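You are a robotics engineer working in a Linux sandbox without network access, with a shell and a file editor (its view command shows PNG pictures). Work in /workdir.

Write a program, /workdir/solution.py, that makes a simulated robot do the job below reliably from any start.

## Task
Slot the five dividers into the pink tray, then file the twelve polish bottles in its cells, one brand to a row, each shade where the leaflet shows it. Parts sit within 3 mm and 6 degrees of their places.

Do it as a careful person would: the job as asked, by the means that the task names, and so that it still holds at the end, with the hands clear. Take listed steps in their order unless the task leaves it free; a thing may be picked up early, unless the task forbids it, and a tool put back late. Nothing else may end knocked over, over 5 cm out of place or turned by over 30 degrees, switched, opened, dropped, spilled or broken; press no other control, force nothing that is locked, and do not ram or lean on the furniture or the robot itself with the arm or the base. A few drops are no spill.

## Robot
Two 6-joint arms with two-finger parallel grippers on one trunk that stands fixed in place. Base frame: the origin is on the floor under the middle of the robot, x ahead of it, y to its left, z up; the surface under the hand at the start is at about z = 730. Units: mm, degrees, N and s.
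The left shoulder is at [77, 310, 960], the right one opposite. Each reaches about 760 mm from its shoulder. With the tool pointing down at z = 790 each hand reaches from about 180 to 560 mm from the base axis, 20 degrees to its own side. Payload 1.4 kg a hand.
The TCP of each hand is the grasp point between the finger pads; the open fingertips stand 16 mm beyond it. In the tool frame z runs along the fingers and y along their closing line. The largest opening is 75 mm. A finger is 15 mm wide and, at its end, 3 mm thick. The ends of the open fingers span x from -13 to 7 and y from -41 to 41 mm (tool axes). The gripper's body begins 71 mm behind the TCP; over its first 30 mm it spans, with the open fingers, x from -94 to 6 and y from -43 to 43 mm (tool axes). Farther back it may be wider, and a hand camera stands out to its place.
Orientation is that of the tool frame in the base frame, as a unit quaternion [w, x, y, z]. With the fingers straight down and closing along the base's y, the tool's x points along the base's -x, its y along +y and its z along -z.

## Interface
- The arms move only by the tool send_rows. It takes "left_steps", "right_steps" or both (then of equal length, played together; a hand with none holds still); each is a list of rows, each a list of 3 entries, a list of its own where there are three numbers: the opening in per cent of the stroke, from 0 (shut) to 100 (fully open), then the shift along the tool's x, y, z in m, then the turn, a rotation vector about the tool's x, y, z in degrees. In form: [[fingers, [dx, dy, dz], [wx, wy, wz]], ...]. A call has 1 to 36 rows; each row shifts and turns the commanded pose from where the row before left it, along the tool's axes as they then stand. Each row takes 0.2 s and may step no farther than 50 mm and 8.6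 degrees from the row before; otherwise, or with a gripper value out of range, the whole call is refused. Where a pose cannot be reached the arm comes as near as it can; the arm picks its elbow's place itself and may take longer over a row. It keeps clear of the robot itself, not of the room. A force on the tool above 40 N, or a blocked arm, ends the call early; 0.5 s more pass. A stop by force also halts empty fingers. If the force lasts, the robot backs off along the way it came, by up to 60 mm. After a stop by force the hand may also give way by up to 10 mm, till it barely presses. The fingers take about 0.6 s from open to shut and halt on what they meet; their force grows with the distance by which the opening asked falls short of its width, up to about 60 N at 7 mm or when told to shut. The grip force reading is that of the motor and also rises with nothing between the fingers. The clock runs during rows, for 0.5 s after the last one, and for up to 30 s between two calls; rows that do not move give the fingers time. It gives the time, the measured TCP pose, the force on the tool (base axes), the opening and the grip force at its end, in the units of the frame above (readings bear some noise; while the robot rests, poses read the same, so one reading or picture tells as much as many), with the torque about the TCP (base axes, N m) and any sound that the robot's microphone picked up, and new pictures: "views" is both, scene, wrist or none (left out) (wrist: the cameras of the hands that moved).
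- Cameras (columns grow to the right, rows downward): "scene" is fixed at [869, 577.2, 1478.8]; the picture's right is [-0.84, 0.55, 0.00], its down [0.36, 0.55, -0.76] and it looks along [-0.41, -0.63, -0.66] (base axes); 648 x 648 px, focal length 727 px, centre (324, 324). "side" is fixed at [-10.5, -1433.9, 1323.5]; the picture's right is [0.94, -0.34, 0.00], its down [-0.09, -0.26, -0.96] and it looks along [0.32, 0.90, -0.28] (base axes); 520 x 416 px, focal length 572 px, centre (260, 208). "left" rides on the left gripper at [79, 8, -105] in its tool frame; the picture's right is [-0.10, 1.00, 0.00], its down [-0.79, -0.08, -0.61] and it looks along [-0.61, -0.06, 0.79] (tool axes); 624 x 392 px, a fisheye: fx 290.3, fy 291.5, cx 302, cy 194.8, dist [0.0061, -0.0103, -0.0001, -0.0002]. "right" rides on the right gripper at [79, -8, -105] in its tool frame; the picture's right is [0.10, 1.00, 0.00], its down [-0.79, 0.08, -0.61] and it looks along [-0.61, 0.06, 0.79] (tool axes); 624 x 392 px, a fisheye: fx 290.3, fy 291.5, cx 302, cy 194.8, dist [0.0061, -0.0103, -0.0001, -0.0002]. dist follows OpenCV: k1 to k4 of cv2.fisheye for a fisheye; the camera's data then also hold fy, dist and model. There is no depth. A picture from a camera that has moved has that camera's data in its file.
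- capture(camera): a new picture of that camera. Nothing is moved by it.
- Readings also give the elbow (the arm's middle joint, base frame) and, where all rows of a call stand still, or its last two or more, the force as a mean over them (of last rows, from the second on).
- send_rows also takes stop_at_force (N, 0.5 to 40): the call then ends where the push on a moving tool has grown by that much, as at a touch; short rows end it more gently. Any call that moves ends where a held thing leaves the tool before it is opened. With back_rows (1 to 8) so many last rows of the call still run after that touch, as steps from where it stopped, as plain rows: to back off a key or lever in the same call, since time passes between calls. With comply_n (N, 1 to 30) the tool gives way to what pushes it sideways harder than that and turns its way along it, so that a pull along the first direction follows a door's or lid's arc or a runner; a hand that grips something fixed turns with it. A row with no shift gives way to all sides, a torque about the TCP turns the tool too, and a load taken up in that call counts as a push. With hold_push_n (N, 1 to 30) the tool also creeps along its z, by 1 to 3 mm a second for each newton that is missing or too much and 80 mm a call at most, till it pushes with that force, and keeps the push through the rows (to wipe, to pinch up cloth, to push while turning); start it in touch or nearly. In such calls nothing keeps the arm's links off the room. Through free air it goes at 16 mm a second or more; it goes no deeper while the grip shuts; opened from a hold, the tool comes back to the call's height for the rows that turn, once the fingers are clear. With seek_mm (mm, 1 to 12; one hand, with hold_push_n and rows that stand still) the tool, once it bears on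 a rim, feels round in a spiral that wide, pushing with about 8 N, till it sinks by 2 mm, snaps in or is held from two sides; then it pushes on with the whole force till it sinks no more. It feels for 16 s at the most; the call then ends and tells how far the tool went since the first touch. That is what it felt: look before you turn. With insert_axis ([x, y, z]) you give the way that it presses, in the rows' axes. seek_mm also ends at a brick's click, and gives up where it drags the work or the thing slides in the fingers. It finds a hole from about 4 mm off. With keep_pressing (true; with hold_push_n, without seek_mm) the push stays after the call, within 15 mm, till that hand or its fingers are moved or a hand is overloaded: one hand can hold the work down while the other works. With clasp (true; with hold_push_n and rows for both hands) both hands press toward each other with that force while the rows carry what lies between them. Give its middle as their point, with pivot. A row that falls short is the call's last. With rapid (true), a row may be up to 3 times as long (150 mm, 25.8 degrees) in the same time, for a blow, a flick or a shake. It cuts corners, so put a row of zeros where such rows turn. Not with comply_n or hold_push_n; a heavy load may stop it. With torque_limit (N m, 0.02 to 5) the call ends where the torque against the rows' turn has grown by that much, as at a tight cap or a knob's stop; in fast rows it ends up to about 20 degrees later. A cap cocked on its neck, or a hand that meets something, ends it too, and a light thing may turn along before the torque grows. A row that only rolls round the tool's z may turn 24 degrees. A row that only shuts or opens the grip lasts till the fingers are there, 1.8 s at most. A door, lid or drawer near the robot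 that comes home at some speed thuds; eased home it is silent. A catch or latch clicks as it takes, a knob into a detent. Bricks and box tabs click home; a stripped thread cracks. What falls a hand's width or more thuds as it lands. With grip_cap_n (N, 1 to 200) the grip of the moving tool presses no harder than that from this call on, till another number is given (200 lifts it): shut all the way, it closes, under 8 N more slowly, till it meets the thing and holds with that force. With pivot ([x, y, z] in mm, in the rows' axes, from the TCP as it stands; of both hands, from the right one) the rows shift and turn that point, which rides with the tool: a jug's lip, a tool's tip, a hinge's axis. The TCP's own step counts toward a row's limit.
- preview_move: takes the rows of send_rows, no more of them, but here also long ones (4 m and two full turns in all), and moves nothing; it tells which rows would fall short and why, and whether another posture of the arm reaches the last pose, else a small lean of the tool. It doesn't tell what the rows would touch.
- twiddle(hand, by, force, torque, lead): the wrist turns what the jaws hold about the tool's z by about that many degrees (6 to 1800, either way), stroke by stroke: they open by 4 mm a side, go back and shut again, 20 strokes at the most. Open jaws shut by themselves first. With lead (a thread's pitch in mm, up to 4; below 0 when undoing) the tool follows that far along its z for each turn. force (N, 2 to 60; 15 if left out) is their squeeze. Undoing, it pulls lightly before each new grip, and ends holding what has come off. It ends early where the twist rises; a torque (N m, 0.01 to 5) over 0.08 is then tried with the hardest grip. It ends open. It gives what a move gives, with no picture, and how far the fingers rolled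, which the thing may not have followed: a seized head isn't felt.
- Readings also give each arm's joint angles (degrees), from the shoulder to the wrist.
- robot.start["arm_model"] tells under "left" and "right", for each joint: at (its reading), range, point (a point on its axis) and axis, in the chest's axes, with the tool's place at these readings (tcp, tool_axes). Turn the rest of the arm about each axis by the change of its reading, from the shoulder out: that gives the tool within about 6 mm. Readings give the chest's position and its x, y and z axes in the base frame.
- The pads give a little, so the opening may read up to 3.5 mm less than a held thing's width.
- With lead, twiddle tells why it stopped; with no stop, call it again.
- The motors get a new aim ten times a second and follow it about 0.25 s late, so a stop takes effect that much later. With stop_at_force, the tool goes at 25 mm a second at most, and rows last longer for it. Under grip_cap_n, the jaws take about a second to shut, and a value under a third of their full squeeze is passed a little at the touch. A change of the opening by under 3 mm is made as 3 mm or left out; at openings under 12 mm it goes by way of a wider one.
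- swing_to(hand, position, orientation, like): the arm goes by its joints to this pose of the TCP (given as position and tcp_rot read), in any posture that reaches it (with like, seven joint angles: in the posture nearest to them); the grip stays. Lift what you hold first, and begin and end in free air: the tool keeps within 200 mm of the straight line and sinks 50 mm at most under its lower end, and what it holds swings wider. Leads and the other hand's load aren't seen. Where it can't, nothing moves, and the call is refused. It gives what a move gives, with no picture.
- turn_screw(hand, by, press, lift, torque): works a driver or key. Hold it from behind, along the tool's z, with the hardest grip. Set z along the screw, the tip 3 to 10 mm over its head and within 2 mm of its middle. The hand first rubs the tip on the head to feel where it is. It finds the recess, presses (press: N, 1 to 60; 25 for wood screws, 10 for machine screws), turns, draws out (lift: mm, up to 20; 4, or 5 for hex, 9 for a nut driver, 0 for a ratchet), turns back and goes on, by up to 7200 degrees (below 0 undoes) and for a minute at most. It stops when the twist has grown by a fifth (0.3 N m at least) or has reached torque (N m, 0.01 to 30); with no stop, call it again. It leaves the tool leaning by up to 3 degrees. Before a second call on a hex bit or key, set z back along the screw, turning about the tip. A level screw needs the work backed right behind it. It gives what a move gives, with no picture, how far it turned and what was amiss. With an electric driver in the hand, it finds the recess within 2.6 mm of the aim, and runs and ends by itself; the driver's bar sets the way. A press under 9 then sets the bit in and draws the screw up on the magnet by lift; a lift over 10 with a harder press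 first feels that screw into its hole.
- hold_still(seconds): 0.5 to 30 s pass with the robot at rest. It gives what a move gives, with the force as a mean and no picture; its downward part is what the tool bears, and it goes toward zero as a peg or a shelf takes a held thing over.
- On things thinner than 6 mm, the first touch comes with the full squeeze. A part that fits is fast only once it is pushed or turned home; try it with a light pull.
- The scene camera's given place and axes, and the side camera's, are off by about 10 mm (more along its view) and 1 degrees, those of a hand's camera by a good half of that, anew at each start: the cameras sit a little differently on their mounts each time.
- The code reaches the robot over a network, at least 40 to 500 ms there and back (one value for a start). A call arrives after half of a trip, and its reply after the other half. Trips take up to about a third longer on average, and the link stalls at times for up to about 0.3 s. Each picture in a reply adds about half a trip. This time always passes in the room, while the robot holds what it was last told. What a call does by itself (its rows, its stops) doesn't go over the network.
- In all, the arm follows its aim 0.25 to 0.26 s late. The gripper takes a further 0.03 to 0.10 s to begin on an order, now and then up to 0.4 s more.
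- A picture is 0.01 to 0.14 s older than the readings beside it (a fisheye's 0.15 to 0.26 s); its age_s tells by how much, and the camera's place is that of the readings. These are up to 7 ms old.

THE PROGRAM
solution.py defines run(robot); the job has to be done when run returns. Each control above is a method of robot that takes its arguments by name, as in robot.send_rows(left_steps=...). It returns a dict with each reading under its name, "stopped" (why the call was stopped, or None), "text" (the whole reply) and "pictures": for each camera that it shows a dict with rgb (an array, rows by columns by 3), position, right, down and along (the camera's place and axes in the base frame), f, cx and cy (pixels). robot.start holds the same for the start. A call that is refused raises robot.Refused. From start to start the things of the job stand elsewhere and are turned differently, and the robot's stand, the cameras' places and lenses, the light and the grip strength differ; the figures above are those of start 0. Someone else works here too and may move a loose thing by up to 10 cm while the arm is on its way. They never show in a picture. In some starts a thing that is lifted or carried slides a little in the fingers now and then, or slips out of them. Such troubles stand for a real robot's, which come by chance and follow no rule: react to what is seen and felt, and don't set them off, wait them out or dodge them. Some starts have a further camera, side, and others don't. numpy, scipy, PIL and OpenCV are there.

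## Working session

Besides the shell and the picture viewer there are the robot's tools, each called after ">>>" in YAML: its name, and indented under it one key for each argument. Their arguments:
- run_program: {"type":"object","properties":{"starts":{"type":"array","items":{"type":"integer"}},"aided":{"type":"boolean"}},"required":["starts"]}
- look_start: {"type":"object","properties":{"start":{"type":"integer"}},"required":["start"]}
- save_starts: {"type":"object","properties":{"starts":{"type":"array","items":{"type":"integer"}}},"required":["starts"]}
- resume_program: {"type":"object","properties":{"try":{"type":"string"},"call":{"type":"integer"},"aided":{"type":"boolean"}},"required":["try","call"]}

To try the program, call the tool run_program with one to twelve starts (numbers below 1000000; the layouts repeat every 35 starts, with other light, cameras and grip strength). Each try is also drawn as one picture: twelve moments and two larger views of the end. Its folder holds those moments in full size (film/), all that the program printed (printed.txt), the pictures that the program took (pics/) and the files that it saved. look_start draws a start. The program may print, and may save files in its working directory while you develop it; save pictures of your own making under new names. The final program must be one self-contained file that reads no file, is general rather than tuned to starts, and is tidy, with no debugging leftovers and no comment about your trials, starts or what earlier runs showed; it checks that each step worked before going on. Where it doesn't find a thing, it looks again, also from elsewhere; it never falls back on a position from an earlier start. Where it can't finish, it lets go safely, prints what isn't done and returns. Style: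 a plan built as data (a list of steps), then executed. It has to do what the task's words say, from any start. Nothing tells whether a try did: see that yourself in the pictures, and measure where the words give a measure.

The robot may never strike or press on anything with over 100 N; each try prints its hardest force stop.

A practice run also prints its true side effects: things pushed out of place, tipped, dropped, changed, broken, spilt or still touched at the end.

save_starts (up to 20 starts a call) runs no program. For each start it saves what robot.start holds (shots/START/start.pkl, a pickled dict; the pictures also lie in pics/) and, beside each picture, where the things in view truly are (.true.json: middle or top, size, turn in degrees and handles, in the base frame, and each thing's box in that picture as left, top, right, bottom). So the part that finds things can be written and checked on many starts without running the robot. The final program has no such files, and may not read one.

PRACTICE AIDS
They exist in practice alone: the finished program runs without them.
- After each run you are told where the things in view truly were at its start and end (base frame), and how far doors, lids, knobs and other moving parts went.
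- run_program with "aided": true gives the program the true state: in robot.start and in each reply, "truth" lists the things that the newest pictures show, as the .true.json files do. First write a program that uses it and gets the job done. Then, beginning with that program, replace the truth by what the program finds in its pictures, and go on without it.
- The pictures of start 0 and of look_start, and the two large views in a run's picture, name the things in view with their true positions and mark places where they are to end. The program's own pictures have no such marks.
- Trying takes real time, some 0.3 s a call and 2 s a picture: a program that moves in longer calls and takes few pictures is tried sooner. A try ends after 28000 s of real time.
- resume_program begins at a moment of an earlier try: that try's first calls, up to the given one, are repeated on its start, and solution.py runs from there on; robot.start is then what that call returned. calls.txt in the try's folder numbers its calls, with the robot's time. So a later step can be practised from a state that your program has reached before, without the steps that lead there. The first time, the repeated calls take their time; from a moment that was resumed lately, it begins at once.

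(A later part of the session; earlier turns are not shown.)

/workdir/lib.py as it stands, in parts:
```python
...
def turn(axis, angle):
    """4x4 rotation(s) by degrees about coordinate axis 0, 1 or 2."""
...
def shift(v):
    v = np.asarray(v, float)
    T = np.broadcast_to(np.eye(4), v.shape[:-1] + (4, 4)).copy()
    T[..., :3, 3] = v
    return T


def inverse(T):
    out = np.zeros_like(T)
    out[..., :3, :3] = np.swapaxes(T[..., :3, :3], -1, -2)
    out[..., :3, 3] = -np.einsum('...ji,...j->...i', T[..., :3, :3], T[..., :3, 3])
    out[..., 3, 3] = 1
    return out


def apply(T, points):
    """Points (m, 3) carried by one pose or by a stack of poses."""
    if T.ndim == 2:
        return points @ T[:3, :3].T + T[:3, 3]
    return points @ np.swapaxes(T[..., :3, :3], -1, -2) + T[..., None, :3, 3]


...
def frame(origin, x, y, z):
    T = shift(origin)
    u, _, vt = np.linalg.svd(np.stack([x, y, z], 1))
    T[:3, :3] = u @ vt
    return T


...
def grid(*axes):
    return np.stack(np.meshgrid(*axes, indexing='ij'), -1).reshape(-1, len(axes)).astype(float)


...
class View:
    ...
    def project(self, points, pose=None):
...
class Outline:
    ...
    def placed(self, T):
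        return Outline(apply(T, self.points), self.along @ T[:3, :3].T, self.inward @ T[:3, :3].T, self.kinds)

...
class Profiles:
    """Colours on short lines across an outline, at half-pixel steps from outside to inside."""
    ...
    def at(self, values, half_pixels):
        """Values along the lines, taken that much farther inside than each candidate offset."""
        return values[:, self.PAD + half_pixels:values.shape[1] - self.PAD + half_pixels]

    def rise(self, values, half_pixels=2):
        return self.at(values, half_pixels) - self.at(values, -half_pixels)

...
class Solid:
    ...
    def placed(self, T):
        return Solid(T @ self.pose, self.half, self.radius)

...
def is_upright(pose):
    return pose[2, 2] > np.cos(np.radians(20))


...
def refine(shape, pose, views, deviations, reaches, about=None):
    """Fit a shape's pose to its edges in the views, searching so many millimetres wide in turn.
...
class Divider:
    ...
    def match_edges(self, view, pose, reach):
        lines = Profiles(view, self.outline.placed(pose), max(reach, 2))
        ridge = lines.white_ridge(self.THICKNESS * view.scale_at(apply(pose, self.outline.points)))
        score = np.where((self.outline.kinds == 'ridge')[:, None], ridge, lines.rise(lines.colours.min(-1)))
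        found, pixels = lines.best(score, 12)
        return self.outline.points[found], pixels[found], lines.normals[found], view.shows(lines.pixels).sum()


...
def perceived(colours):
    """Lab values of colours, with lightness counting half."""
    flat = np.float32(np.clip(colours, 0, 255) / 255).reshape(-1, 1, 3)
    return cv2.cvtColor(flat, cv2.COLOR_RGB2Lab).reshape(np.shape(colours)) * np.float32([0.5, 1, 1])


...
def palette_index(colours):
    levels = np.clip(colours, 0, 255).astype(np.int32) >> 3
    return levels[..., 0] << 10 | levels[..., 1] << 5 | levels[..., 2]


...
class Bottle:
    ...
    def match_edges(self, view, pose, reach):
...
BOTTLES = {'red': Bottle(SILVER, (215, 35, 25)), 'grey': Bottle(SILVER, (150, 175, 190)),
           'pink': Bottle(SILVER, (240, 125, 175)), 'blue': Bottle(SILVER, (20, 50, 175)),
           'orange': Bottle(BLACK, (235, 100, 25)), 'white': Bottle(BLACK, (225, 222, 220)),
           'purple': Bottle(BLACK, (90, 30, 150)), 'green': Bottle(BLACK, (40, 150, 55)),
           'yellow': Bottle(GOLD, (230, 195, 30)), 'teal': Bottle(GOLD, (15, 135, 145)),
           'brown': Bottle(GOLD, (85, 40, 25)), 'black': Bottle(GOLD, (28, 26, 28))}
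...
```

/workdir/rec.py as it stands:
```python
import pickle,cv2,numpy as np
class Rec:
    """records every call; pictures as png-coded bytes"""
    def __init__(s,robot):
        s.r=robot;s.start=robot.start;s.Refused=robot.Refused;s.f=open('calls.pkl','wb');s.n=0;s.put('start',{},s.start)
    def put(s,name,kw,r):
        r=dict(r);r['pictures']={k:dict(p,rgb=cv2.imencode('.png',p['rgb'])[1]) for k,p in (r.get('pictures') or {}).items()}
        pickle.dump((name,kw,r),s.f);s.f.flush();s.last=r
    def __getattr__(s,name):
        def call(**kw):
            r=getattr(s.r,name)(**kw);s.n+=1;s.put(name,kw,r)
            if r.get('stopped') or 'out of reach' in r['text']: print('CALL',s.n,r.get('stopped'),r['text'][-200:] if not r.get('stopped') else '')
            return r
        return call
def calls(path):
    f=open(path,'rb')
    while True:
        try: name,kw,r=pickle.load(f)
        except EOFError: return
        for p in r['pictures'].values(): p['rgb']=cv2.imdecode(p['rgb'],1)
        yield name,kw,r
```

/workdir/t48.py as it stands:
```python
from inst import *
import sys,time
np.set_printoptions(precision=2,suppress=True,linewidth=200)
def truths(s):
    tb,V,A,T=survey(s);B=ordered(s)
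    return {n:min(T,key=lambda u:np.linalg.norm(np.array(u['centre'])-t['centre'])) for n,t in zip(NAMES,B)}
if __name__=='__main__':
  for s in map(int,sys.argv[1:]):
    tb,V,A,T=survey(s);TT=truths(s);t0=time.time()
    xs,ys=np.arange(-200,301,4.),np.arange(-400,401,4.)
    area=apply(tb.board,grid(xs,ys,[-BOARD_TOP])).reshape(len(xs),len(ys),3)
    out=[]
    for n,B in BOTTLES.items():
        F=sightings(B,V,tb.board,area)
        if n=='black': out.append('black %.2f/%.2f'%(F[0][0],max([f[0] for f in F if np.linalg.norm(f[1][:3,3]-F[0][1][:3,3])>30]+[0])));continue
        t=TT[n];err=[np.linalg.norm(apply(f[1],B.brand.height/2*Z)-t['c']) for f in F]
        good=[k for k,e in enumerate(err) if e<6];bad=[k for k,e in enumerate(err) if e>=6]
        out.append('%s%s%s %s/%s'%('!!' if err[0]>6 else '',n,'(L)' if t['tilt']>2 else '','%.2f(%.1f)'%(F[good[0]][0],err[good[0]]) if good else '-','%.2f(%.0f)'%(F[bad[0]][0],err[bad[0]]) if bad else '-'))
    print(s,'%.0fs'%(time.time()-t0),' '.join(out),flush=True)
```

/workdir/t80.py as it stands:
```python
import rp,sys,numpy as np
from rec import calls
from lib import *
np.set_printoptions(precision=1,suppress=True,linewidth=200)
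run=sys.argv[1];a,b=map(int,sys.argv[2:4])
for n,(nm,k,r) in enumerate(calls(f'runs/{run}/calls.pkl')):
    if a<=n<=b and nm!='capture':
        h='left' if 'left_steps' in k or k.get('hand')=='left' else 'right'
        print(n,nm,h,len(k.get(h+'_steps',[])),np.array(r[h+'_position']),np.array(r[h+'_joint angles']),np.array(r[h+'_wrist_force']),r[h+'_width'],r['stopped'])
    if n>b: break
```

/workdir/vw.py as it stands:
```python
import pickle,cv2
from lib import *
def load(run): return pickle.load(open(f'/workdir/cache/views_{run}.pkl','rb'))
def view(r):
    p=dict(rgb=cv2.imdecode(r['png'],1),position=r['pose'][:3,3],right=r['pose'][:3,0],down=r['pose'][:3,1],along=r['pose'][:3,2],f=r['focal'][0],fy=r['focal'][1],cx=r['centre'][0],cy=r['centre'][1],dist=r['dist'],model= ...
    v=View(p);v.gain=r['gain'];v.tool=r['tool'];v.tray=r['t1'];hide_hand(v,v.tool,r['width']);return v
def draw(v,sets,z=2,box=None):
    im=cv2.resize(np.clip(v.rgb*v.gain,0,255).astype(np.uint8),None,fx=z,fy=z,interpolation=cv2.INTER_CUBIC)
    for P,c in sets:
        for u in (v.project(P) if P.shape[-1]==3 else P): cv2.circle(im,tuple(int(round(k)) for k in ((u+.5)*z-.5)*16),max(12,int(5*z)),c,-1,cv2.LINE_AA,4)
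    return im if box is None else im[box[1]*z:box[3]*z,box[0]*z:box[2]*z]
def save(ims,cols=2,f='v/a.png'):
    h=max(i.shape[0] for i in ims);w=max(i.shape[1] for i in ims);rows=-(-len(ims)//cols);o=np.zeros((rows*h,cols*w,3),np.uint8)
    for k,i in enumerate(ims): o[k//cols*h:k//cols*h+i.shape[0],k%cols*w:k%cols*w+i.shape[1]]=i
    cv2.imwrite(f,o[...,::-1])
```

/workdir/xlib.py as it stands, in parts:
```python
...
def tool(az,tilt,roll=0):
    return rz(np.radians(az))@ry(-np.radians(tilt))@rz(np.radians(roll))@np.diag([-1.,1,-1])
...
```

```bash
cd /workdir && export OMP_NUM_THREADS=1 OPENBLAS_NUM_THREADS=1; cat > t96.py <<'E'
from vw import *
np.set_printoptions(precision=2,suppress=True,linewidth=220)
R=pickle.load(open('cache/held.pkl','rb'));rng=np.random.default_rng(0);O=[]
def strengths(b,view,pose):
    outline = b.outline(apply(inverse(pose), view.eye), 1.5)
    lines = Profiles(view, outline.placed(pose), 0.5)
    index, looks = palette_index(lines.colours), perceived(lines.colours)
    like = np.full(index.shape, 0.2, np.float32)
    for kind, likeness in b.tones.items():
        like[outline.kinds == kind] = likeness[index[outline.kinds == kind]]
    inside, outside = np.maximum(lines.at(like, 3), lines.at(like, 5)), lines.at(like, -4)
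    step = np.linalg.norm(lines.rise(looks), axis=-1)
    ok=lines.shown.all(1)
    return {k:(step[m].max(1),np.sqrt(inside[m]).max(1),(inside>=outside)[m].any(1)) for k in ('liquid','collar','cap') for m in [ok&(outline.kinds==k)]}
for r in R:
    b=BOTTLES[r['held']];v=view(r);p=v.tool@r['first']
    if not is_upright(p) or p[2,3]<770 or r['tilt']>1 or np.abs(apply(p,b.middle)-r['centre_true']).max()>2: continue
    def both(p):
        f=refine(b,p,[v],(1,0.5,0.7,0.2,0.5,0.2),(3,2,1.5,1),v.tool);s=refine(b,p,[v],(3,0.7,5,0.5,6,0.5),(9,6,4,2.5,1.5,1),v.tool)
        return f,s
    good=both(p)[0][0]
    for kind in ('none','rot','slide','both'):
        ang=rng.choice([-1,1])*rng.uniform(3,8)*(kind in('rot','both'));sl=rng.uniform(3,7)*(kind in('slide','both'))
        g=shift(apply(good,(b.brand.height-12)*Z));A=g@frame(0*X,*v.tool[:3,:3].T)
        q=p if kind=='none' else A@turn(1,ang)@inverse(A)@good@shift(sl*Z)
        f,s=both(q)
        e=[np.linalg.norm((x[0][:3,3]-good[:3,3])[:2]) for x in (f,s)]
        O.append((r['run'],r['n'],r['held'],kind,e,f[1].share,s[1].share,strengths(b,v,f[0]),strengths(b,v,s[0])))
pickle.dump(O,open('cache/t96.pkl','wb'));print(len(O))
E
time python3 t96.py; cat > t97.py <<'E'
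import pickle,numpy as np
np.set_printoptions(precision=2,suppress=True,linewidth=220)
O=pickle.load(open('cache/t96.pkl','rb'))
def sc(S,c,kinds,like):
    v=np.concatenate([S[k][0]*(S[k][1] if like else 1)*(S[k][2] if like>1 else 1) for k in kinds]);return (v/(v+c)).mean() if len(v) else 0
F={'share':lambda o:o[6]-o[5]}
for c in (2,5,12):
  for kinds in (('liquid','collar'),('liquid','collar','cap')):
    for like in (0,1,2): F[c,len(kinds),like]=lambda o,c=c,kinds=kinds,like=like:sc(o[8],c,kinds,like)-sc(o[7],c,kinds,like)
fal=[o for o in O if o[4][0]<1.5 and o[4][1]>2.5];real=[o for o in O if o[4][0]>3 and o[4][1]<2];bad=[o for o in O if o[4][0]>3 and o[4][1]>=2]
print(len(O)//4,'false candidates',len(fal),'real',len(real),'unfixable',len(bad))
for k,f in F.items():
    a=np.sort([f(o) for o in fal]);b=np.array([f(o) for o in real]);print(k,'false top',a[-4:],'real pct',np.percentile(b,[5,25,50]),'caught',(b>a[-1]).mean().round(2),(b>a[-3]).mean().round(2))
E
python3 t97.py
```

```text
292
73 false candidates 32 real 93 unfixable 45
share false top [0.47 0.51 0.55 0.62] real pct [0.03 0.11 0.2 ] caught 0.01 0.06
(2, 2, 0) false top [0.13 0.13 0.15 0.24] real pct [-0.01  0.02  0.05] caught 0.01 0.18
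(2, 2, 1) false top [0.2  0.22 0.31 0.4 ] real pct [-0.    0.06  0.1 ] caught 0.02 0.14
(2, 2, 2) false top [0.3  0.31 0.39 0.44] real pct [0.01 0.08 0.14] caught 0.04 0.17
(2, 3, 0) false top [0.16 0.17 0.18 0.25] real pct [0.   0.03 0.07] caught 0.02 0.13
(2, 3, 1) false top [0.23 0.23 0.3  0.39] real pct [0.02 0.06 0.1 ] caught 0.01 0.13
(2, 3, 2) false top [0.29 0.31 0.37 0.42] real pct [0.02 0.07 0.13] caught 0.01 0.16
(5, 2, 0) false top [0.16 0.18 0.2  0.29] real pct [-0.01  0.03  0.07] caught 0.01 0.1
(5, 2, 1) false top [0.23 0.24 0.33 0.39] real pct [0.   0.07 0.11] caught 0.02 0.13
(5, 2, 2) false top [0.28 0.29 0.39 0.4 ] real pct [0.01 0.08 0.13] caught 0.03 0.17
(5, 3, 0) false top [0.2  0.22 0.23 0.31] real pct [0.   0.05 0.08] caught 0.0 0.1
(5, 3, 1) false top [0.24 0.26 0.32 0.37] real pct [0.02 0.06 0.11] caught 0.01 0.11
(5, 3, 2) false top [0.27 0.29 0.36 0.39] real pct [0.02 0.06 0.13] caught 0.01 0.14
(12, 2, 0) false top [0.16 0.19 0.2  0.26] real pct [-0.01  0.03  0.07] caught 0.02 0.08
(12, 2, 1) false top [0.19 0.2  0.28 0.3 ] real pct [0.   0.05 0.08] caught 0.02 0.13
(12, 2, 2) false top [0.21 0.22 0.3  0.31] real pct [0.01 0.06 0.1 ] caught 0.04 0.15
(12, 3, 0) false top [0.2  0.22 0.22 0.28] real pct [0.   0.04 0.07] caught 0.0 0.06
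(12, 3, 1) false top [0.21 0.22 0.26 0.28] real pct [0.01 0.04 0.09] caught 0.01 0.11
(12, 3, 2) false top [0.23 0.23 0.28 0.29] real pct [0.02 0.05 0.1 ] caught 0.02 0.13
real	0m16.210s
user	0m15.841s
sys	0m0.113s
```

```bash
cd /workdir && cat src/l_search.py; cat t53.py; for r in 026_start1 026_start12 026_start19 026_start5 026_start8; do echo $r $(grep -c "MOVE" runs/$r/log.txt) $(grep -cE "down 1 " runs/$r/log.txt); ./lg $r | awk '$2=="MOVE"{n=$3;k=0;s=""} $2=="held"{s=s" "$7} $2=="down"&&n!="long"&&n!="short"{k++; if($6+0>8&&!(n in seen)){seen[n]=1;print "   contact",$1,n,"try",k,"held-rot",s}}'; done
```

```text
# ------------------------------------------------------- looking for bottles


def likeness(shape, poses, views):
    """For each pose, how much the colours in the views are those of the bottle's parts there, and not beside it."""
    total, weight = np.zeros((2, len(poses)))
    height, radius, angle, share = shape.brand.marks.T
    axis, middle = poses[:, None, :3, 2], apply(poses, height[:, None] * Z)
    ahead, aside = (radius[:, None] * heading(angle)).T[:2, :, None]
    for view in views:
        sight = unit(view.eye - middle[:, :1])
        across = unit(np.cross(axis, sight))
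        pixels = view.project(middle + ahead * np.cross(across, axis) + aside * across)
        shown = share * view.shows(pixels) * (((sight * axis).sum(-1) > 0.3) | (height < shape.brand.height - 1))
        shown *= min(view.scale_at(middle[0, 0]), 1.5) ** 2
        total += (shown * shape.odds[shape.brand.mark_parts, palette_index(view.colours(pixels))]).sum(1)
        weight += np.maximum(shown, 0).sum(1)
    return total / (weight + 0.2)


class Floor:
    """The area in which things may be, with the colours that the views show at several heights over it."""
    CELL = 4.0

    def __init__(self, views, board, sheet):
        along, across = np.arange(-190, 341, self.CELL), np.arange(-420, 421, self.CELL)
        self.points = apply(board, grid(along, across, [-BOARD_TOP])).reshape(len(along), -1, 3)
        foot = apply(inverse(sheet @ inverse(Leaflet.FOOT)), self.points)
        self.open = (foot[..., 0] < 0) | (np.abs(foot[..., 1]) > Leaflet.HALF_WIDTH)
        self.views, self.levels = views, {}

    def evidence(self, odds, height, size):
        """Map of how well the views agree, at a height, on colours with high odds."""
        if height not in self.levels:
            points = self.points + height * Z
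            pixels = [view.project(points) for view in self.views]
            self.levels[height] = (np.int16([palette_index(view.colours(at)) for view, at in zip(self.views, pixels)]),
                                   np.float32([view.shows(at) * np.minimum(view.scale_at(points), 1.5) ** 2
                                               for view, at in zip(self.views, pixels)]))
        index, weight = self.levels[height]
        return cv2.blur((odds[index] * weight).sum(0) / (weight.sum(0) + 0.1), (size, size))

    def peaks(self, evidence, count):
        evidence = evidence * self.open
        evidence *= evidence >= cv2.dilate(evidence, np.ones((7, 7), np.uint8))
        return self.points.reshape(-1, 3)[np.argsort(-evidence.ravel())[:count]]

    def standing_spots(self, shape):
        liquid, cap, _, disc = shape.odds
        stack = self.evidence(liquid, 760, 4) * self.evidence(cap, 790, 2) * self.evidence(disc, 733 + shape.brand.height, 2)
        return self.peaks(stack - cv2.blur(stack, (15, 15)), 6)

    def lying_spots(self, shape):
        neck = self.evidence(shape.odds[1], 746, 3) if 'cap' in shape.tones else self.evidence(shape.odds[2], 746, 2)
        neck = cv2.morphologyEx(neck, cv2.MORPH_TOPHAT, np.ones((7, 7), np.uint8))
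        near = cv2.dilate(neck, cv2.getStructuringElement(cv2.MORPH_ELLIPSE, (19, 19)))
        return self.peaks(self.evidence(shape.odds[0], 746, 5) * near, 6)


def standing_guesses(shape, spots, views, table):
    """The likeliest upright poses near the spots."""
    near = spots[:, None] + grid(np.arange(-6, 7, 3), np.arange(-6, 7, 3), [0])
    poses = shift(near * [1, 1, 0] + table.footing(near)[..., None] * Z)
    return likeliest(shape, poses, views, 3)


def lying_guesses(shape, spots, views, table):
    """The likeliest poses, each pointing another way, in which a bottle lies or leans with its liquid near the spots."""
    azimuth, swing, rise, x, y = grid(np.arange(0, 360, 30), [-8, 8], [0, 20], np.arange(-15, 16, 5), np.arange(-15, 16, 5)).T
    guesses = []
    for spot in spots:
        near = spot * [1, 1, 0] + np.c_[x, y, 0 * x]
        height = table.footing(near) + shape.brand.half[0] * np.cos(np.radians(rise)) + LIQUID_HEIGHT * np.sin(np.radians(rise))
        poses = shift(near + height[:, None] * Z) @ turn(2, azimuth + swing) @ turn(1, 90 - rise) @ shift(-LIQUID_HEIGHT * Z)
        guesses += likeliest(shape, poses.reshape(12, -1, 4, 4), views, 6)
    return likeliest(shape, np.array(guesses)[:, None], views, 12)


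def likeliest(shape, groups, views, count):
    """The best pose of each of the best groups of poses."""
    scores = likeness(shape, groups.reshape(-1, 4, 4), views).reshape(len(groups), -1)
    return [groups[k, scores[k].argmax()] for k in np.argsort(-scores.max(1))[:count]]


def find_bottles(names, views, table, sheet, missed):
    """Poses of the bottles of these shades, wherever they stand or lie; those that aren't plain to see are left out.

    Places at which a close look has missed a shade come last for it."""
    floor, sightings, found = Floor(views, table.board, sheet), [], {}

    def is_near(pose, others):
        return any(np.linalg.norm((pose - other) @ [0, 0, LIQUID_HEIGHT, 1]) < 20 for other in others)

    def rank(sighting):
        score, name, pose = sighting
        return is_near(pose, missed[name]), -score

    for spots, guesses, least in ((floor.standing_spots, standing_guesses, 0.17), (floor.lying_spots, lying_guesses, 0.07)):
        wanting = {BOTTLES[name].brand for name in names if name not in found}
        for shape in [BOTTLES[name] for name in names if BOTTLES[name].brand in wanting]:
            for guess in guesses(shape, spots(shape), views, table):
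                pose, match = shape.fit(guess, closest(views, apply(guess, shape.middle)), table)
                sightings += [(likeness(other, pose[None], views)[0] * match.share, name, pose)
                              for name, other in BOTTLES.items() if other.brand is shape.brand]
        found = {}
        find_bottles.all=sightings;find_bottles.sc={} #DBG
        for score, name, pose in sorted(sightings, key=rank):
            if score > least and name not in found and not is_near(pose, found.values()):
                found[name] = pose
                find_bottles.sc[name]=score #DBG
    return {name: pose for name, pose in found.items() if name in names}
from t48 import *
for s in map(int,sys.argv[1:]):
    tb,V,A,T=survey(s);TT=truths(s);V=V[:-1];lf=LEAFLET.find(V,tb.board);t0=time.time()
    F=find_bottles(BOTTLES,V,tb.board,lf);out=[]
    for n,B in BOTTLES.items():
        if n not in F: out.append('!!'+n+' none');continue
        c=apply(F[n],B.brand.height/2*Z);sc=find_bottles.sc[n]
        nxt=max([a for a,m,p in find_bottles.all if m==n and min(np.linalg.norm((p-o)@[0,0,24,1]) for o in F.values())>20]+[0])
        tilt=np.degrees(np.arccos(F[n][2,2]))
        if n=='black': out.append('black %.2f/%.2f t%.0f'%(sc,nxt,tilt));continue
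        t=TT[n];err=np.linalg.norm(c-t['c'])
        if err>3 or t['tilt']>2 or sc<2.2*nxt or tilt>3: out.append('%s%s %.2f/%.2f e%.1f t%.0f/%d'%('!!' if err>6 else '',n,sc,nxt,err,tilt,t['tilt']))
    print(s,'%.0fs'%(time.time()-t0),'min %.2f'%min(find_bottles.sc.values()),' | '.join(out),flush=True)
026_start1 31 47
   contact 352 purple try 1 held-rot  4.1 0
   contact 383 green try 2 held-rot  0 5 0
026_start12 35 48
   contact 575 orange try 2 held-rot  0.2 5.3 0
026_start19 28 53
   contact 162 green try 1 held-rot  -0.7 0
   contact 375 grey try 1 held-rot  1.6 0 0.3
026_start5 28 44
   contact 377 white try 1 held-rot  5.9 0
026_start8 12 34
   contact 241 pink try 1 held-rot  4.2 0.1
```

```bash
cd /workdir && export OMP_NUM_THREADS=1 OPENBLAS_NUM_THREADS=1; python3 t80.py 026_start1 582 591; ./lg 026_start1 582 591 | cut -c1-200; python3 - <<'E'
from rec import calls
for n,(nm,k,r) in enumerate(calls('runs/026_start1/calls.pkl')):
    if n==587: print([l for l in r['text'].split('\n') if 'short' in l or 'reach' in l]);break
E
./lg 026_start12 | grep -B3 -A3 MISHAP | grep -v " look " | cut -c1-150 | head -50
```

```text
582 send_rows right 6 [540.9 -92.7 848.8] [ 24.8  45.1   0.   73.2  41.4  80.4 -72.1] [-3.3 -1.9  0.2] 75.0 None
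584 send_rows right 5 [544.3 -98.4 848.7] [ 23.6  45.5   0.   72.4  43.   78.7 -77.7] [-4.3 -1.9 -0.1] 75.0 None
586 send_rows right 36 [398.8 -85.2 854.5] [24.5 51.4  0.  63.  77.9 82.9 51. ] [-3.1 -1.2  0.4] 31.5 None
587 send_rows right 27 [407.  -74.  852.2] [24.5 56.7  0.  54.5 87.  83.5 78.7] [3.7 2.8 0.4] 31.5 None
588 send_rows right 6 [405.5 -75.3 852.8] [24.5 56.7  0.  54.5 87.4 83.6 78.7] [4.5 1.8 0.1] 31.5 None
589 swing_to right 0 [411.4 -72.7 850.5] [24.4 56.8  0.  54.3 86.  83.5 78.7] [-2.  -1.4 -0.7] 31.5 None
590 send_rows right 27 [574.8 -62.5 836.8] [24.9 48.   0.  74.9 19.3 90.6  0.1] [-5.5 -2.7 -0.7] 31.5 None
583 look right b0.80 t0.62 trim [0.8 0.1 -0.1 0 0.1 0.1] tray [14.5 2.5 21]
585 look right b0.74 t0.60 trim [0.1 -0.4 -0.2 0 0.1 0] tray [14.3 2.1 21]
585 recognise blue [0.2 -0.1 0 0 0 0] 0.72 246
585 faces blue 21.7 weight 7.3 3
587 MISHAP the right arm stopped short: out of reach
589 MOVE blue right 3.5 grip [-3.3 0 71.8] [0.7 0 -0.8] to [568.6 -60.5 740] [0 0 1]
591 look right b0.59 t0.24 trim [0.3 -0.4 0.4 0 -0.1 0] tray [14 4.8 20.9]
591 recognise blue [-1.8 -0.6 0 0 0 0] 0.30 53
['right hand out of reach, approached as far as the arm can: row 6 (row 6: joint 4 at its end (1 is at the shoulder); short by 4.0 mm and 6.0 degrees)']
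163 recognise red [-0.1 -3.5 0 0 0 4.1] 0.19 268
163 MISHAP the red is not where it was
188 recognise pink [2.3 2.4 0 0 0 -3.5] 0.59 328
188 recognise grey [-6.9 2.4 3.3 0.8 3.5 0] 0.44 510
188 recognise blue [0.4 0.1 0 0 0 0] 0.68 387
--
211 recognise red [0.3 -3.2 0 0 0 2.3] 0.20 271
211 MISHAP the red is not where it was
236 recognise pink [0.4 0.1 0 0 0 -0.4] 0.58 335
236 recognise grey [0.5 0.3 2.7 -0.8 -3.5 0] 0.44 512
236 recognise blue [-0.1 0 0 0 0 0] 0.69 393
--
243 recognise red [2 2.5 0 0 0 0] 0.01 90
243 MISHAP the red is not where it was
268 recognise pink [-0.1 0 0 0 0 0.2] 0.58 333
268 recognise grey [-0.2 0.4 0 0 0 0] 0.44 511
268 recognise blue [0.1 0 0 0 0 0] 0.73 389
--
275 recognise red [-0.1 -1.2 0 0 0 0.5] 0.21 267
275 MISHAP the red is not where it was
300 recognise pink [0 0.3 0 0 0 -0.5] 0.60 333
300 recognise grey [0.2 -0.2 0 0 0 0] 0.46 513
300 recognise blue [0 0 0 0 0 0] 0.69 391
```

```bash
cd /workdir && export OMP_NUM_THREADS=1 OPENBLAS_NUM_THREADS=1; grep -E " (found|recognise|MOVE|take) red" runs/026_start12/log.txt | head -16| sed -E 's/ +/ /g' | cut -c1-150; python3 - <<'E'
import pickle
H=dict(pickle.load(open('/workdir/cache/truth_026_start12.pkl','rb')))
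print([t for t in H[163] if t['tilt']>30])
E
cat > t87.py <<'E'
import sys
from vw import *
run,name=sys.argv[1:3];ns=[int(a) for a in sys.argv[3:]]
R=load(run);ims=[];last=None
for r in R:
    if r['things'].get(name) is not None: last=r['things'][name]
    if r['n'] in ns:
        v=view(r);b=BOTTLES[name]
        p=v.tool@r['hold'] if r['held']==name else last
        c=v.project(apply(p,b.middle)).astype(int);h=60
        x0,y0=np.clip(c[0]-h,0,624-2*h),np.clip(c[1]-h,0,392-2*h)
        o=b.outline(apply(inverse(p),v.eye),2)
        pts,px,nr,e=b.match_edges(v,p,4)
        ims+=[draw(v,[],3,(x0,y0,x0+2*h,y0+2*h)),draw(v,[(apply(p,o.points),(0,255,0)),(px,(0,0,255))],3,(x0,y0,x0+2*h,y0+2*h))]
save(ims,4)
E
python3 t87.py 026_start12 red 159 161 163 211
```

```text
27 found red (array([ 712.9, -132.2, 744.8]), array([ 1. , 0.2, -0. ]))
163 recognise red [-0.1 -3.5 -0. -0. 0. 4.1] 0.19 268
188 found red (array([ 711.2, -130.4, 744.8]), array([ 0.9, 0.3, -0. ]))
195 recognise red [-1. -2.4 3.3 -1.4 4. 3. ] 0.30 262
195 MOVE red right 15.2 grip [-5.4 0. 9.8] [0.6 0. 0.8] to [332. 232.4 751.5] [0.5 0.9 0. ]
197 recognise red [ 4. 4.2 -3.3 1.5 -4. 0. ] 0.35 61
203 recognise red [-3.9 -4.2 3.6 -1. 2.5 1.3] 0.29 265
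203 MOVE red right 15.3 grip [-5.4 0. 9.8] [0.6 0. 0.8] to [332. 232.4 751.5] [0.5 0.9 0. ]
205 recognise red [ 6.2 4.2 -3.6 1. -2.5 -0. ] 0.34 61
211 recognise red [ 0.3 -3.2 0. 0. -0. 2.3] 0.20 271
236 found red (array([ 454. , -241.3, 776. ]), array([0., 0., 1.]))
243 recognise red [ 2. 2.5 0. -0. -0. 0. ] 0.01 90
268 found red (array([ 711.7, -131.4, 744.8]), array([ 1. , 0.3, -0. ]))
275 recognise red [-0.1 -1.2 -0. -0. 0. 0.5] 0.21 267
300 found red (array([ 711.3, -130.1, 744.8]), array([ 0.9, 0.3, -0. ]))
307 recognise red [-0.8 -2.3 3.8 -1.4 3.9 3. ] 0.31 262
[{'name': 'polish bottle', 'centre': [720.0, -154.0, 746.0], 'size': [33.0, 31.0, 80.0], 'yaw': 82.0, 'tilt': 91, 'foot_top_z': [729.0, 764.0]}, {'name': 'polish bottle', 'centre': [729.0, -247.0, 746.0], 'size': [33.0, 31.0, 80.0], 'yaw': -62.0, 'tilt': 91, 'foot_top_z': [729.0, 764.0]}, {'name': 'polish bottle', 'centre': [707.0, -285.0, 743.0], 'size': [26.0, 26.0, 72.0], 'yaw': 1.0, 'tilt': 90, 'foot_top_z': [730.0, 756.0]}]
```

View /workdir/v/a.png

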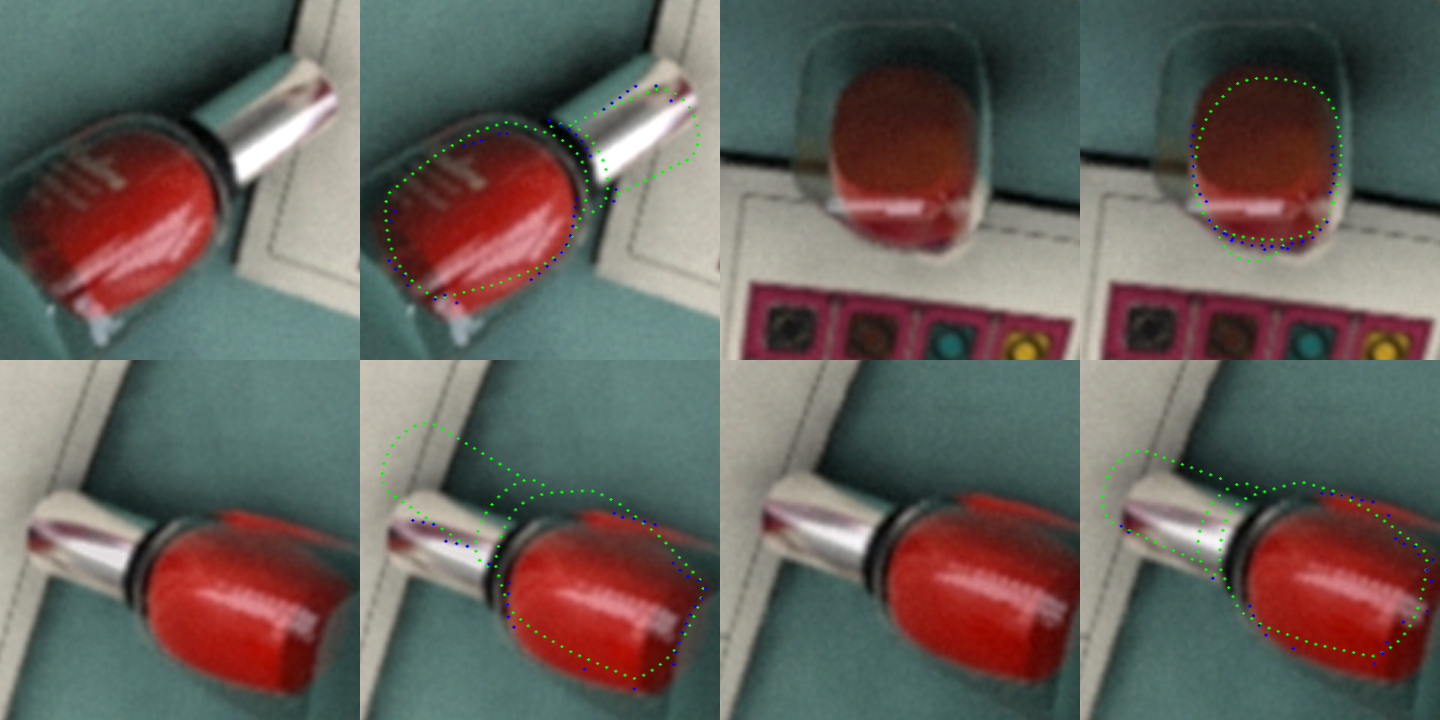

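```bash
cd /workdir && export OMP_NUM_THREADS=1 OPENBLAS_NUM_THREADS=1; ./lg 026_start12 155 163 | cut -c1-150; ./lg 026_start12 189 211 | cut -c1-150; cat > t98.py <<'E'
import sys
from vw import *
run=sys.argv[1];ns=[int(a) for a in sys.argv[2:]]
ims=[]
for r in load(run):
    if r['n'] in ns:
        v=view(r);B=apply(r['board'],np.vstack([grid([-160,160],np.arange(-290,291,6),[0]),grid(np.arange(-160,161,6),[-290,290],[0])]))
        ims.append(draw(v,[(B,(255,255,0))],1));print(r['n'],v.eye,np.sqrt(np.diag(r['doubt'])))
save(ims,2)
E
python3 t98.py 026_start12 159 161 163 211; sed -n 1,115p src/c_board.py
```

```text
156 look right b0.80 t0.00 trim [-0.3 0.1 1 0 0 0.1] tray [33.2 -2.1 0.1]
156 recognise pink [-1.4 -3.7 -1.3 0.3 1.6 6] 0.27 286
156 FAILED is_standing pink [267.7 91.1]
156 DONE is_standing grey [102.7 0.1]
156 DONE is_standing blue [320 0.1]
159 look right b0.73 t0.00 trim [-0.1 0.1 0.2 0 0 0] tray [33.2 -2.1 0.1]
161 look right b0.79 t0.01 trim [1.1 -1 -0.8 -0.1 0 -0.1] tray [33.2 -2.1 0.1]
163 look right b0.83 t0.01 trim [-0.1 0.1 -0.5 -0.1 0 0] tray [33.2 -2.1 0.1]
163 recognise red [-0.1 -3.5 0 0 0 4.1] 0.19 268
163 MISHAP the red is not where it was
191 look right b0.72 t0.01 trim [0.2 -0.4 -0.1 0 0 0] tray [32.6 0.1 0]
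193 look right b0.76 t0.00 trim [0.3 -0.7 -0.2 -0.1 -0.1 -0.1] tray [32.6 0.1 0]
195 look right b0.84 t0.01 trim [0 0 0.4 0.1 -0.1 0] tray [32.6 0.1 0]
195 recognise red [-1 -2.4 3.3 -1.4 4 3] 0.30 262
195 MOVE red right 15.2 grip [-5.4 0 9.8] [0.6 0 0.8] to [332 232.4 751.5] [0.5 0.9 0]
197 look right b0.66 t0.74 trim [0.3 0.8 -0.2 0 0 0] tray [33.3 -1 0]
197 recognise red [4 4.2 -3.3 1.5 -4 0] 0.35 61
199 look right b0.73 t0.00 trim [-0.3 -0.2 0.4 0 -0.1 0] tray [33.3 -1 0]
201 look right b0.74 t0.00 trim [-0.1 -0.9 0.2 0 -0.1 -0.1] tray [33.3 -1 0]
203 look right b0.83 t0.01 trim [-0.3 -0.1 -0.9 -0.1 -0.2 0] tray [33.3 -1 0]
203 recognise red [-3.9 -4.2 3.6 -1 2.5 1.3] 0.29 265
203 MOVE red right 15.3 grip [-5.4 0 9.8] [0.6 0 0.8] to [332 232.4 751.5] [0.5 0.9 0]
205 look right b0.60 t0.69 trim [0.2 0.7 -0.3 0 0 0] tray [33.3 -1.8 0.1]
205 recognise red [6.2 4.2 -3.6 1 -2.5 0] 0.34 61
207 look right b0.74 t0.00 trim [0.1 -0.4 0.4 0.1 0.1 0] tray [33.3 -1.8 0.1]
209 look right b0.78 t0.00 trim [0.2 -0.6 0.1 0 0 0] tray [33.3 -1.8 0.1]
211 look right b0.84 t0.01 trim [0 -0.1 0.2 0 0 0.1] tray [33.3 -1.8 0.1]
211 recognise red [0.3 -3.2 0 0 0 2.3] 0.20 271
211 MISHAP the red is not where it was
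159 [589.3 -57.5 853. ] [1.1 1.2 1.2 0.2 0.1 0.1]
161 [ 545.  -176.6  798.6] [1.1 1.3 1.1 0.1 0.1 0.1]
163 [ 649.  -235.9  872.5] [1.1 1.1 1.2 0.1 0.1 0.1]
211 [ 653.4 -232.1  873.3] [0.4 1.1 0.7 0.1 0.1 0.1]
# ---------------------------------------------------------- board and tray

MAT_TOP, BOARD_TOP = 730.0, 736.0
BOARD_HALF, MAT_HALF_WIDTH = np.array([160.0, 290.0]), 360.0
TRAY_HALF, TRAY_HEIGHT, TRAY_WALL, TRAY_FLOOR = np.array([62.9, 83.4]), 29.0, 2.5, 4.0
LABEL_HALF, DIVIDER_THICKNESS = 44.0, 2.0
CORNERS = np.array([[-1, -1], [1, -1], [1, 1], [-1, 1]])
FACES = np.array([[0, -1, 0], [1, 0, 0], [0, 1, 0], [-1, 0, 0]])


@dataclass
class Match:
    """How many of a model's edge points were found in a picture, of how many that are in view."""
    found: int
    expected: int

    @property
    def share(self):
        return self.found / (self.expected + 10)


def tints(colours):
    """Logarithms of red and of blue over green."""
    log = np.log(colours.astype(np.float32) + 6)
    return log[..., 0] - log[..., 1], log[..., 2] - log[..., 1]


def is_pink(colours):
    red, blue = tints(colours)
    return (red > 0.5) & (blue > 0.12) & (red > blue)


def is_wood(colours):
    red, blue = tints(colours)
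    return (red > -0.02) & (red < 0.42) & (blue < -0.08) & (blue > -0.75) & (colours[..., 0] > 70)


def is_mat(colours):
    red, blue = tints(colours)
    return (red < -0.12) & (red > -0.6) & (np.abs(blue) < 0.2) & (colours[..., 1] > 45)


def corner(half, k, z):
    return np.r_[CORNERS[k % 4] * half, z]


def facing(half, eye):
    return [FACES[k] @ (eye - corner(half, k, 0)) > 0 for k in range(4)]


def board_outline(board, eye):
    faces = facing(BOARD_HALF, apply(inverse(board), eye))
    heights = [(MAT_TOP - BOARD_TOP) / 2 if seen else 0 for seen in faces]
    return Outline.join([Outline.line(corner(BOARD_HALF, k, z), corner(BOARD_HALF, k + 1, z), -FACES[k], 'board', 6)
                         for k, z in enumerate(heights)]).placed(board)


def tray_outline(tray, eye):
    """The tray's edges that can be seen from the eye, in the tray's frame; its label would mislead and is left out."""
    faces = facing(TRAY_HALF, apply(inverse(tray), eye))
    lines = []
    for k, out in enumerate(FACES):
        outer = (TRAY_HALF, 0, Z, 'tray') if faces[k] else (TRAY_HALF, TRAY_HEIGHT, -out, 'tray')
        lines += [Outline.line(corner(half, k, z), corner(half, k + 1, z), inward, kind, 3, 4)
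                  for half, z, inward, kind in (outer, (TRAY_HALF - TRAY_WALL, TRAY_HEIGHT, out, 'rim'))]
        if faces[k] != faces[k - 1]:
            inward = -FACES[k - 1] if faces[k] else -out
            lines.append(Outline.line(corner(TRAY_HALF, k, 0), corner(TRAY_HALF, k, TRAY_HEIGHT), inward, 'tray', 3, 3))
    outline = Outline.join(lines)
    x, y, z = outline.points.T
    return outline.only((x > 0) | (np.abs(y) > LABEL_HALF) | (z > 1))


def match_board_edges(view, outline, reach):
    """For board and tray edges: which are found in the picture, at which pixels, and their normals."""
    lines = Profiles(view, outline, reach)
    c = lines.colours
    pink, wood, mat = is_pink(c), is_wood(c), is_mat(c)
    scores = {'board': lines.rise(c[..., 0] - 0.76 * c[..., 1]) * lines.at(wood, 5) * lines.at(mat, -5),
              'tray': lines.rise(0.4 * c[..., 0] - c[..., 1]) * lines.at(pink, 5) * lines.at(wood | mat, -5),
              'rim': lines.rise(c[..., 0]) * lines.at(pink, 0) * lines.at(pink, -4) * (reach < 4),
              'ridge': lines.white_ridge(DIVIDER_THICKNESS * view.scale_at(outline.points)) * lines.at(~wood, -8) * lines.at(~wood, 8)}
    score = sum(s * (outline.kinds == kind)[:, None] for kind, s in scores.items())
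    found, pixels = lines.best(score, 10)
    return found, pixels[found], lines.normals[found]


def slid(pose, step):
    """A pose moved over the table by x, y and yaw."""
    return nudged(pose, np.r_[step[:2], 0, 0, 0, step[2]])


def fit_view(view, board, tray, ridges, prior, reaches):
    """Fit the camera's pose and the tray's place to the edges of board and tray, and to the ridges of its dividers.

    Returns their nine changes, the information on these, and for board and tray how many
    edge points match and how many are in view."""
    guess, x = view.pose, np.zeros(9)
    for reach in reaches:
        view.pose, placed = nudged(guess, x[:6]), slid(tray, x[6:])
        fixed, moving = board_outline(board, view.eye), Outline.join([tray_outline(placed, view.eye), *ridges])
        outline = Outline.join([fixed, moving.placed(placed)])
        found, pixels, normals = match_board_edges(view, outline, reach)
        fixed, moving = fixed.points[found[:len(fixed.points)]], moving.points[found[len(fixed.points):]]

        def residuals(x):
            points = np.vstack([fixed, apply(slid(tray, x[6:]), moving)])
            return ((view.project(points, nudged(guess, x[:6])) - pixels) * normals).sum(1)

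        x, information, left = solve(residuals, x, prior, max(0.4, reach / 6), noise=max(0.7, reach / 4), rounds=3)
    shown = view.shows(view.project(outline.points))
    view.pose = guess
    matching = outline.kinds[found][np.abs(left) < 1]
    return x, information - prior, {kind: Match((matching == kind).sum(), (outline.kinds[shown] == kind).sum())
                                    for kind in ('board', 'tray', 'ridge')}
```

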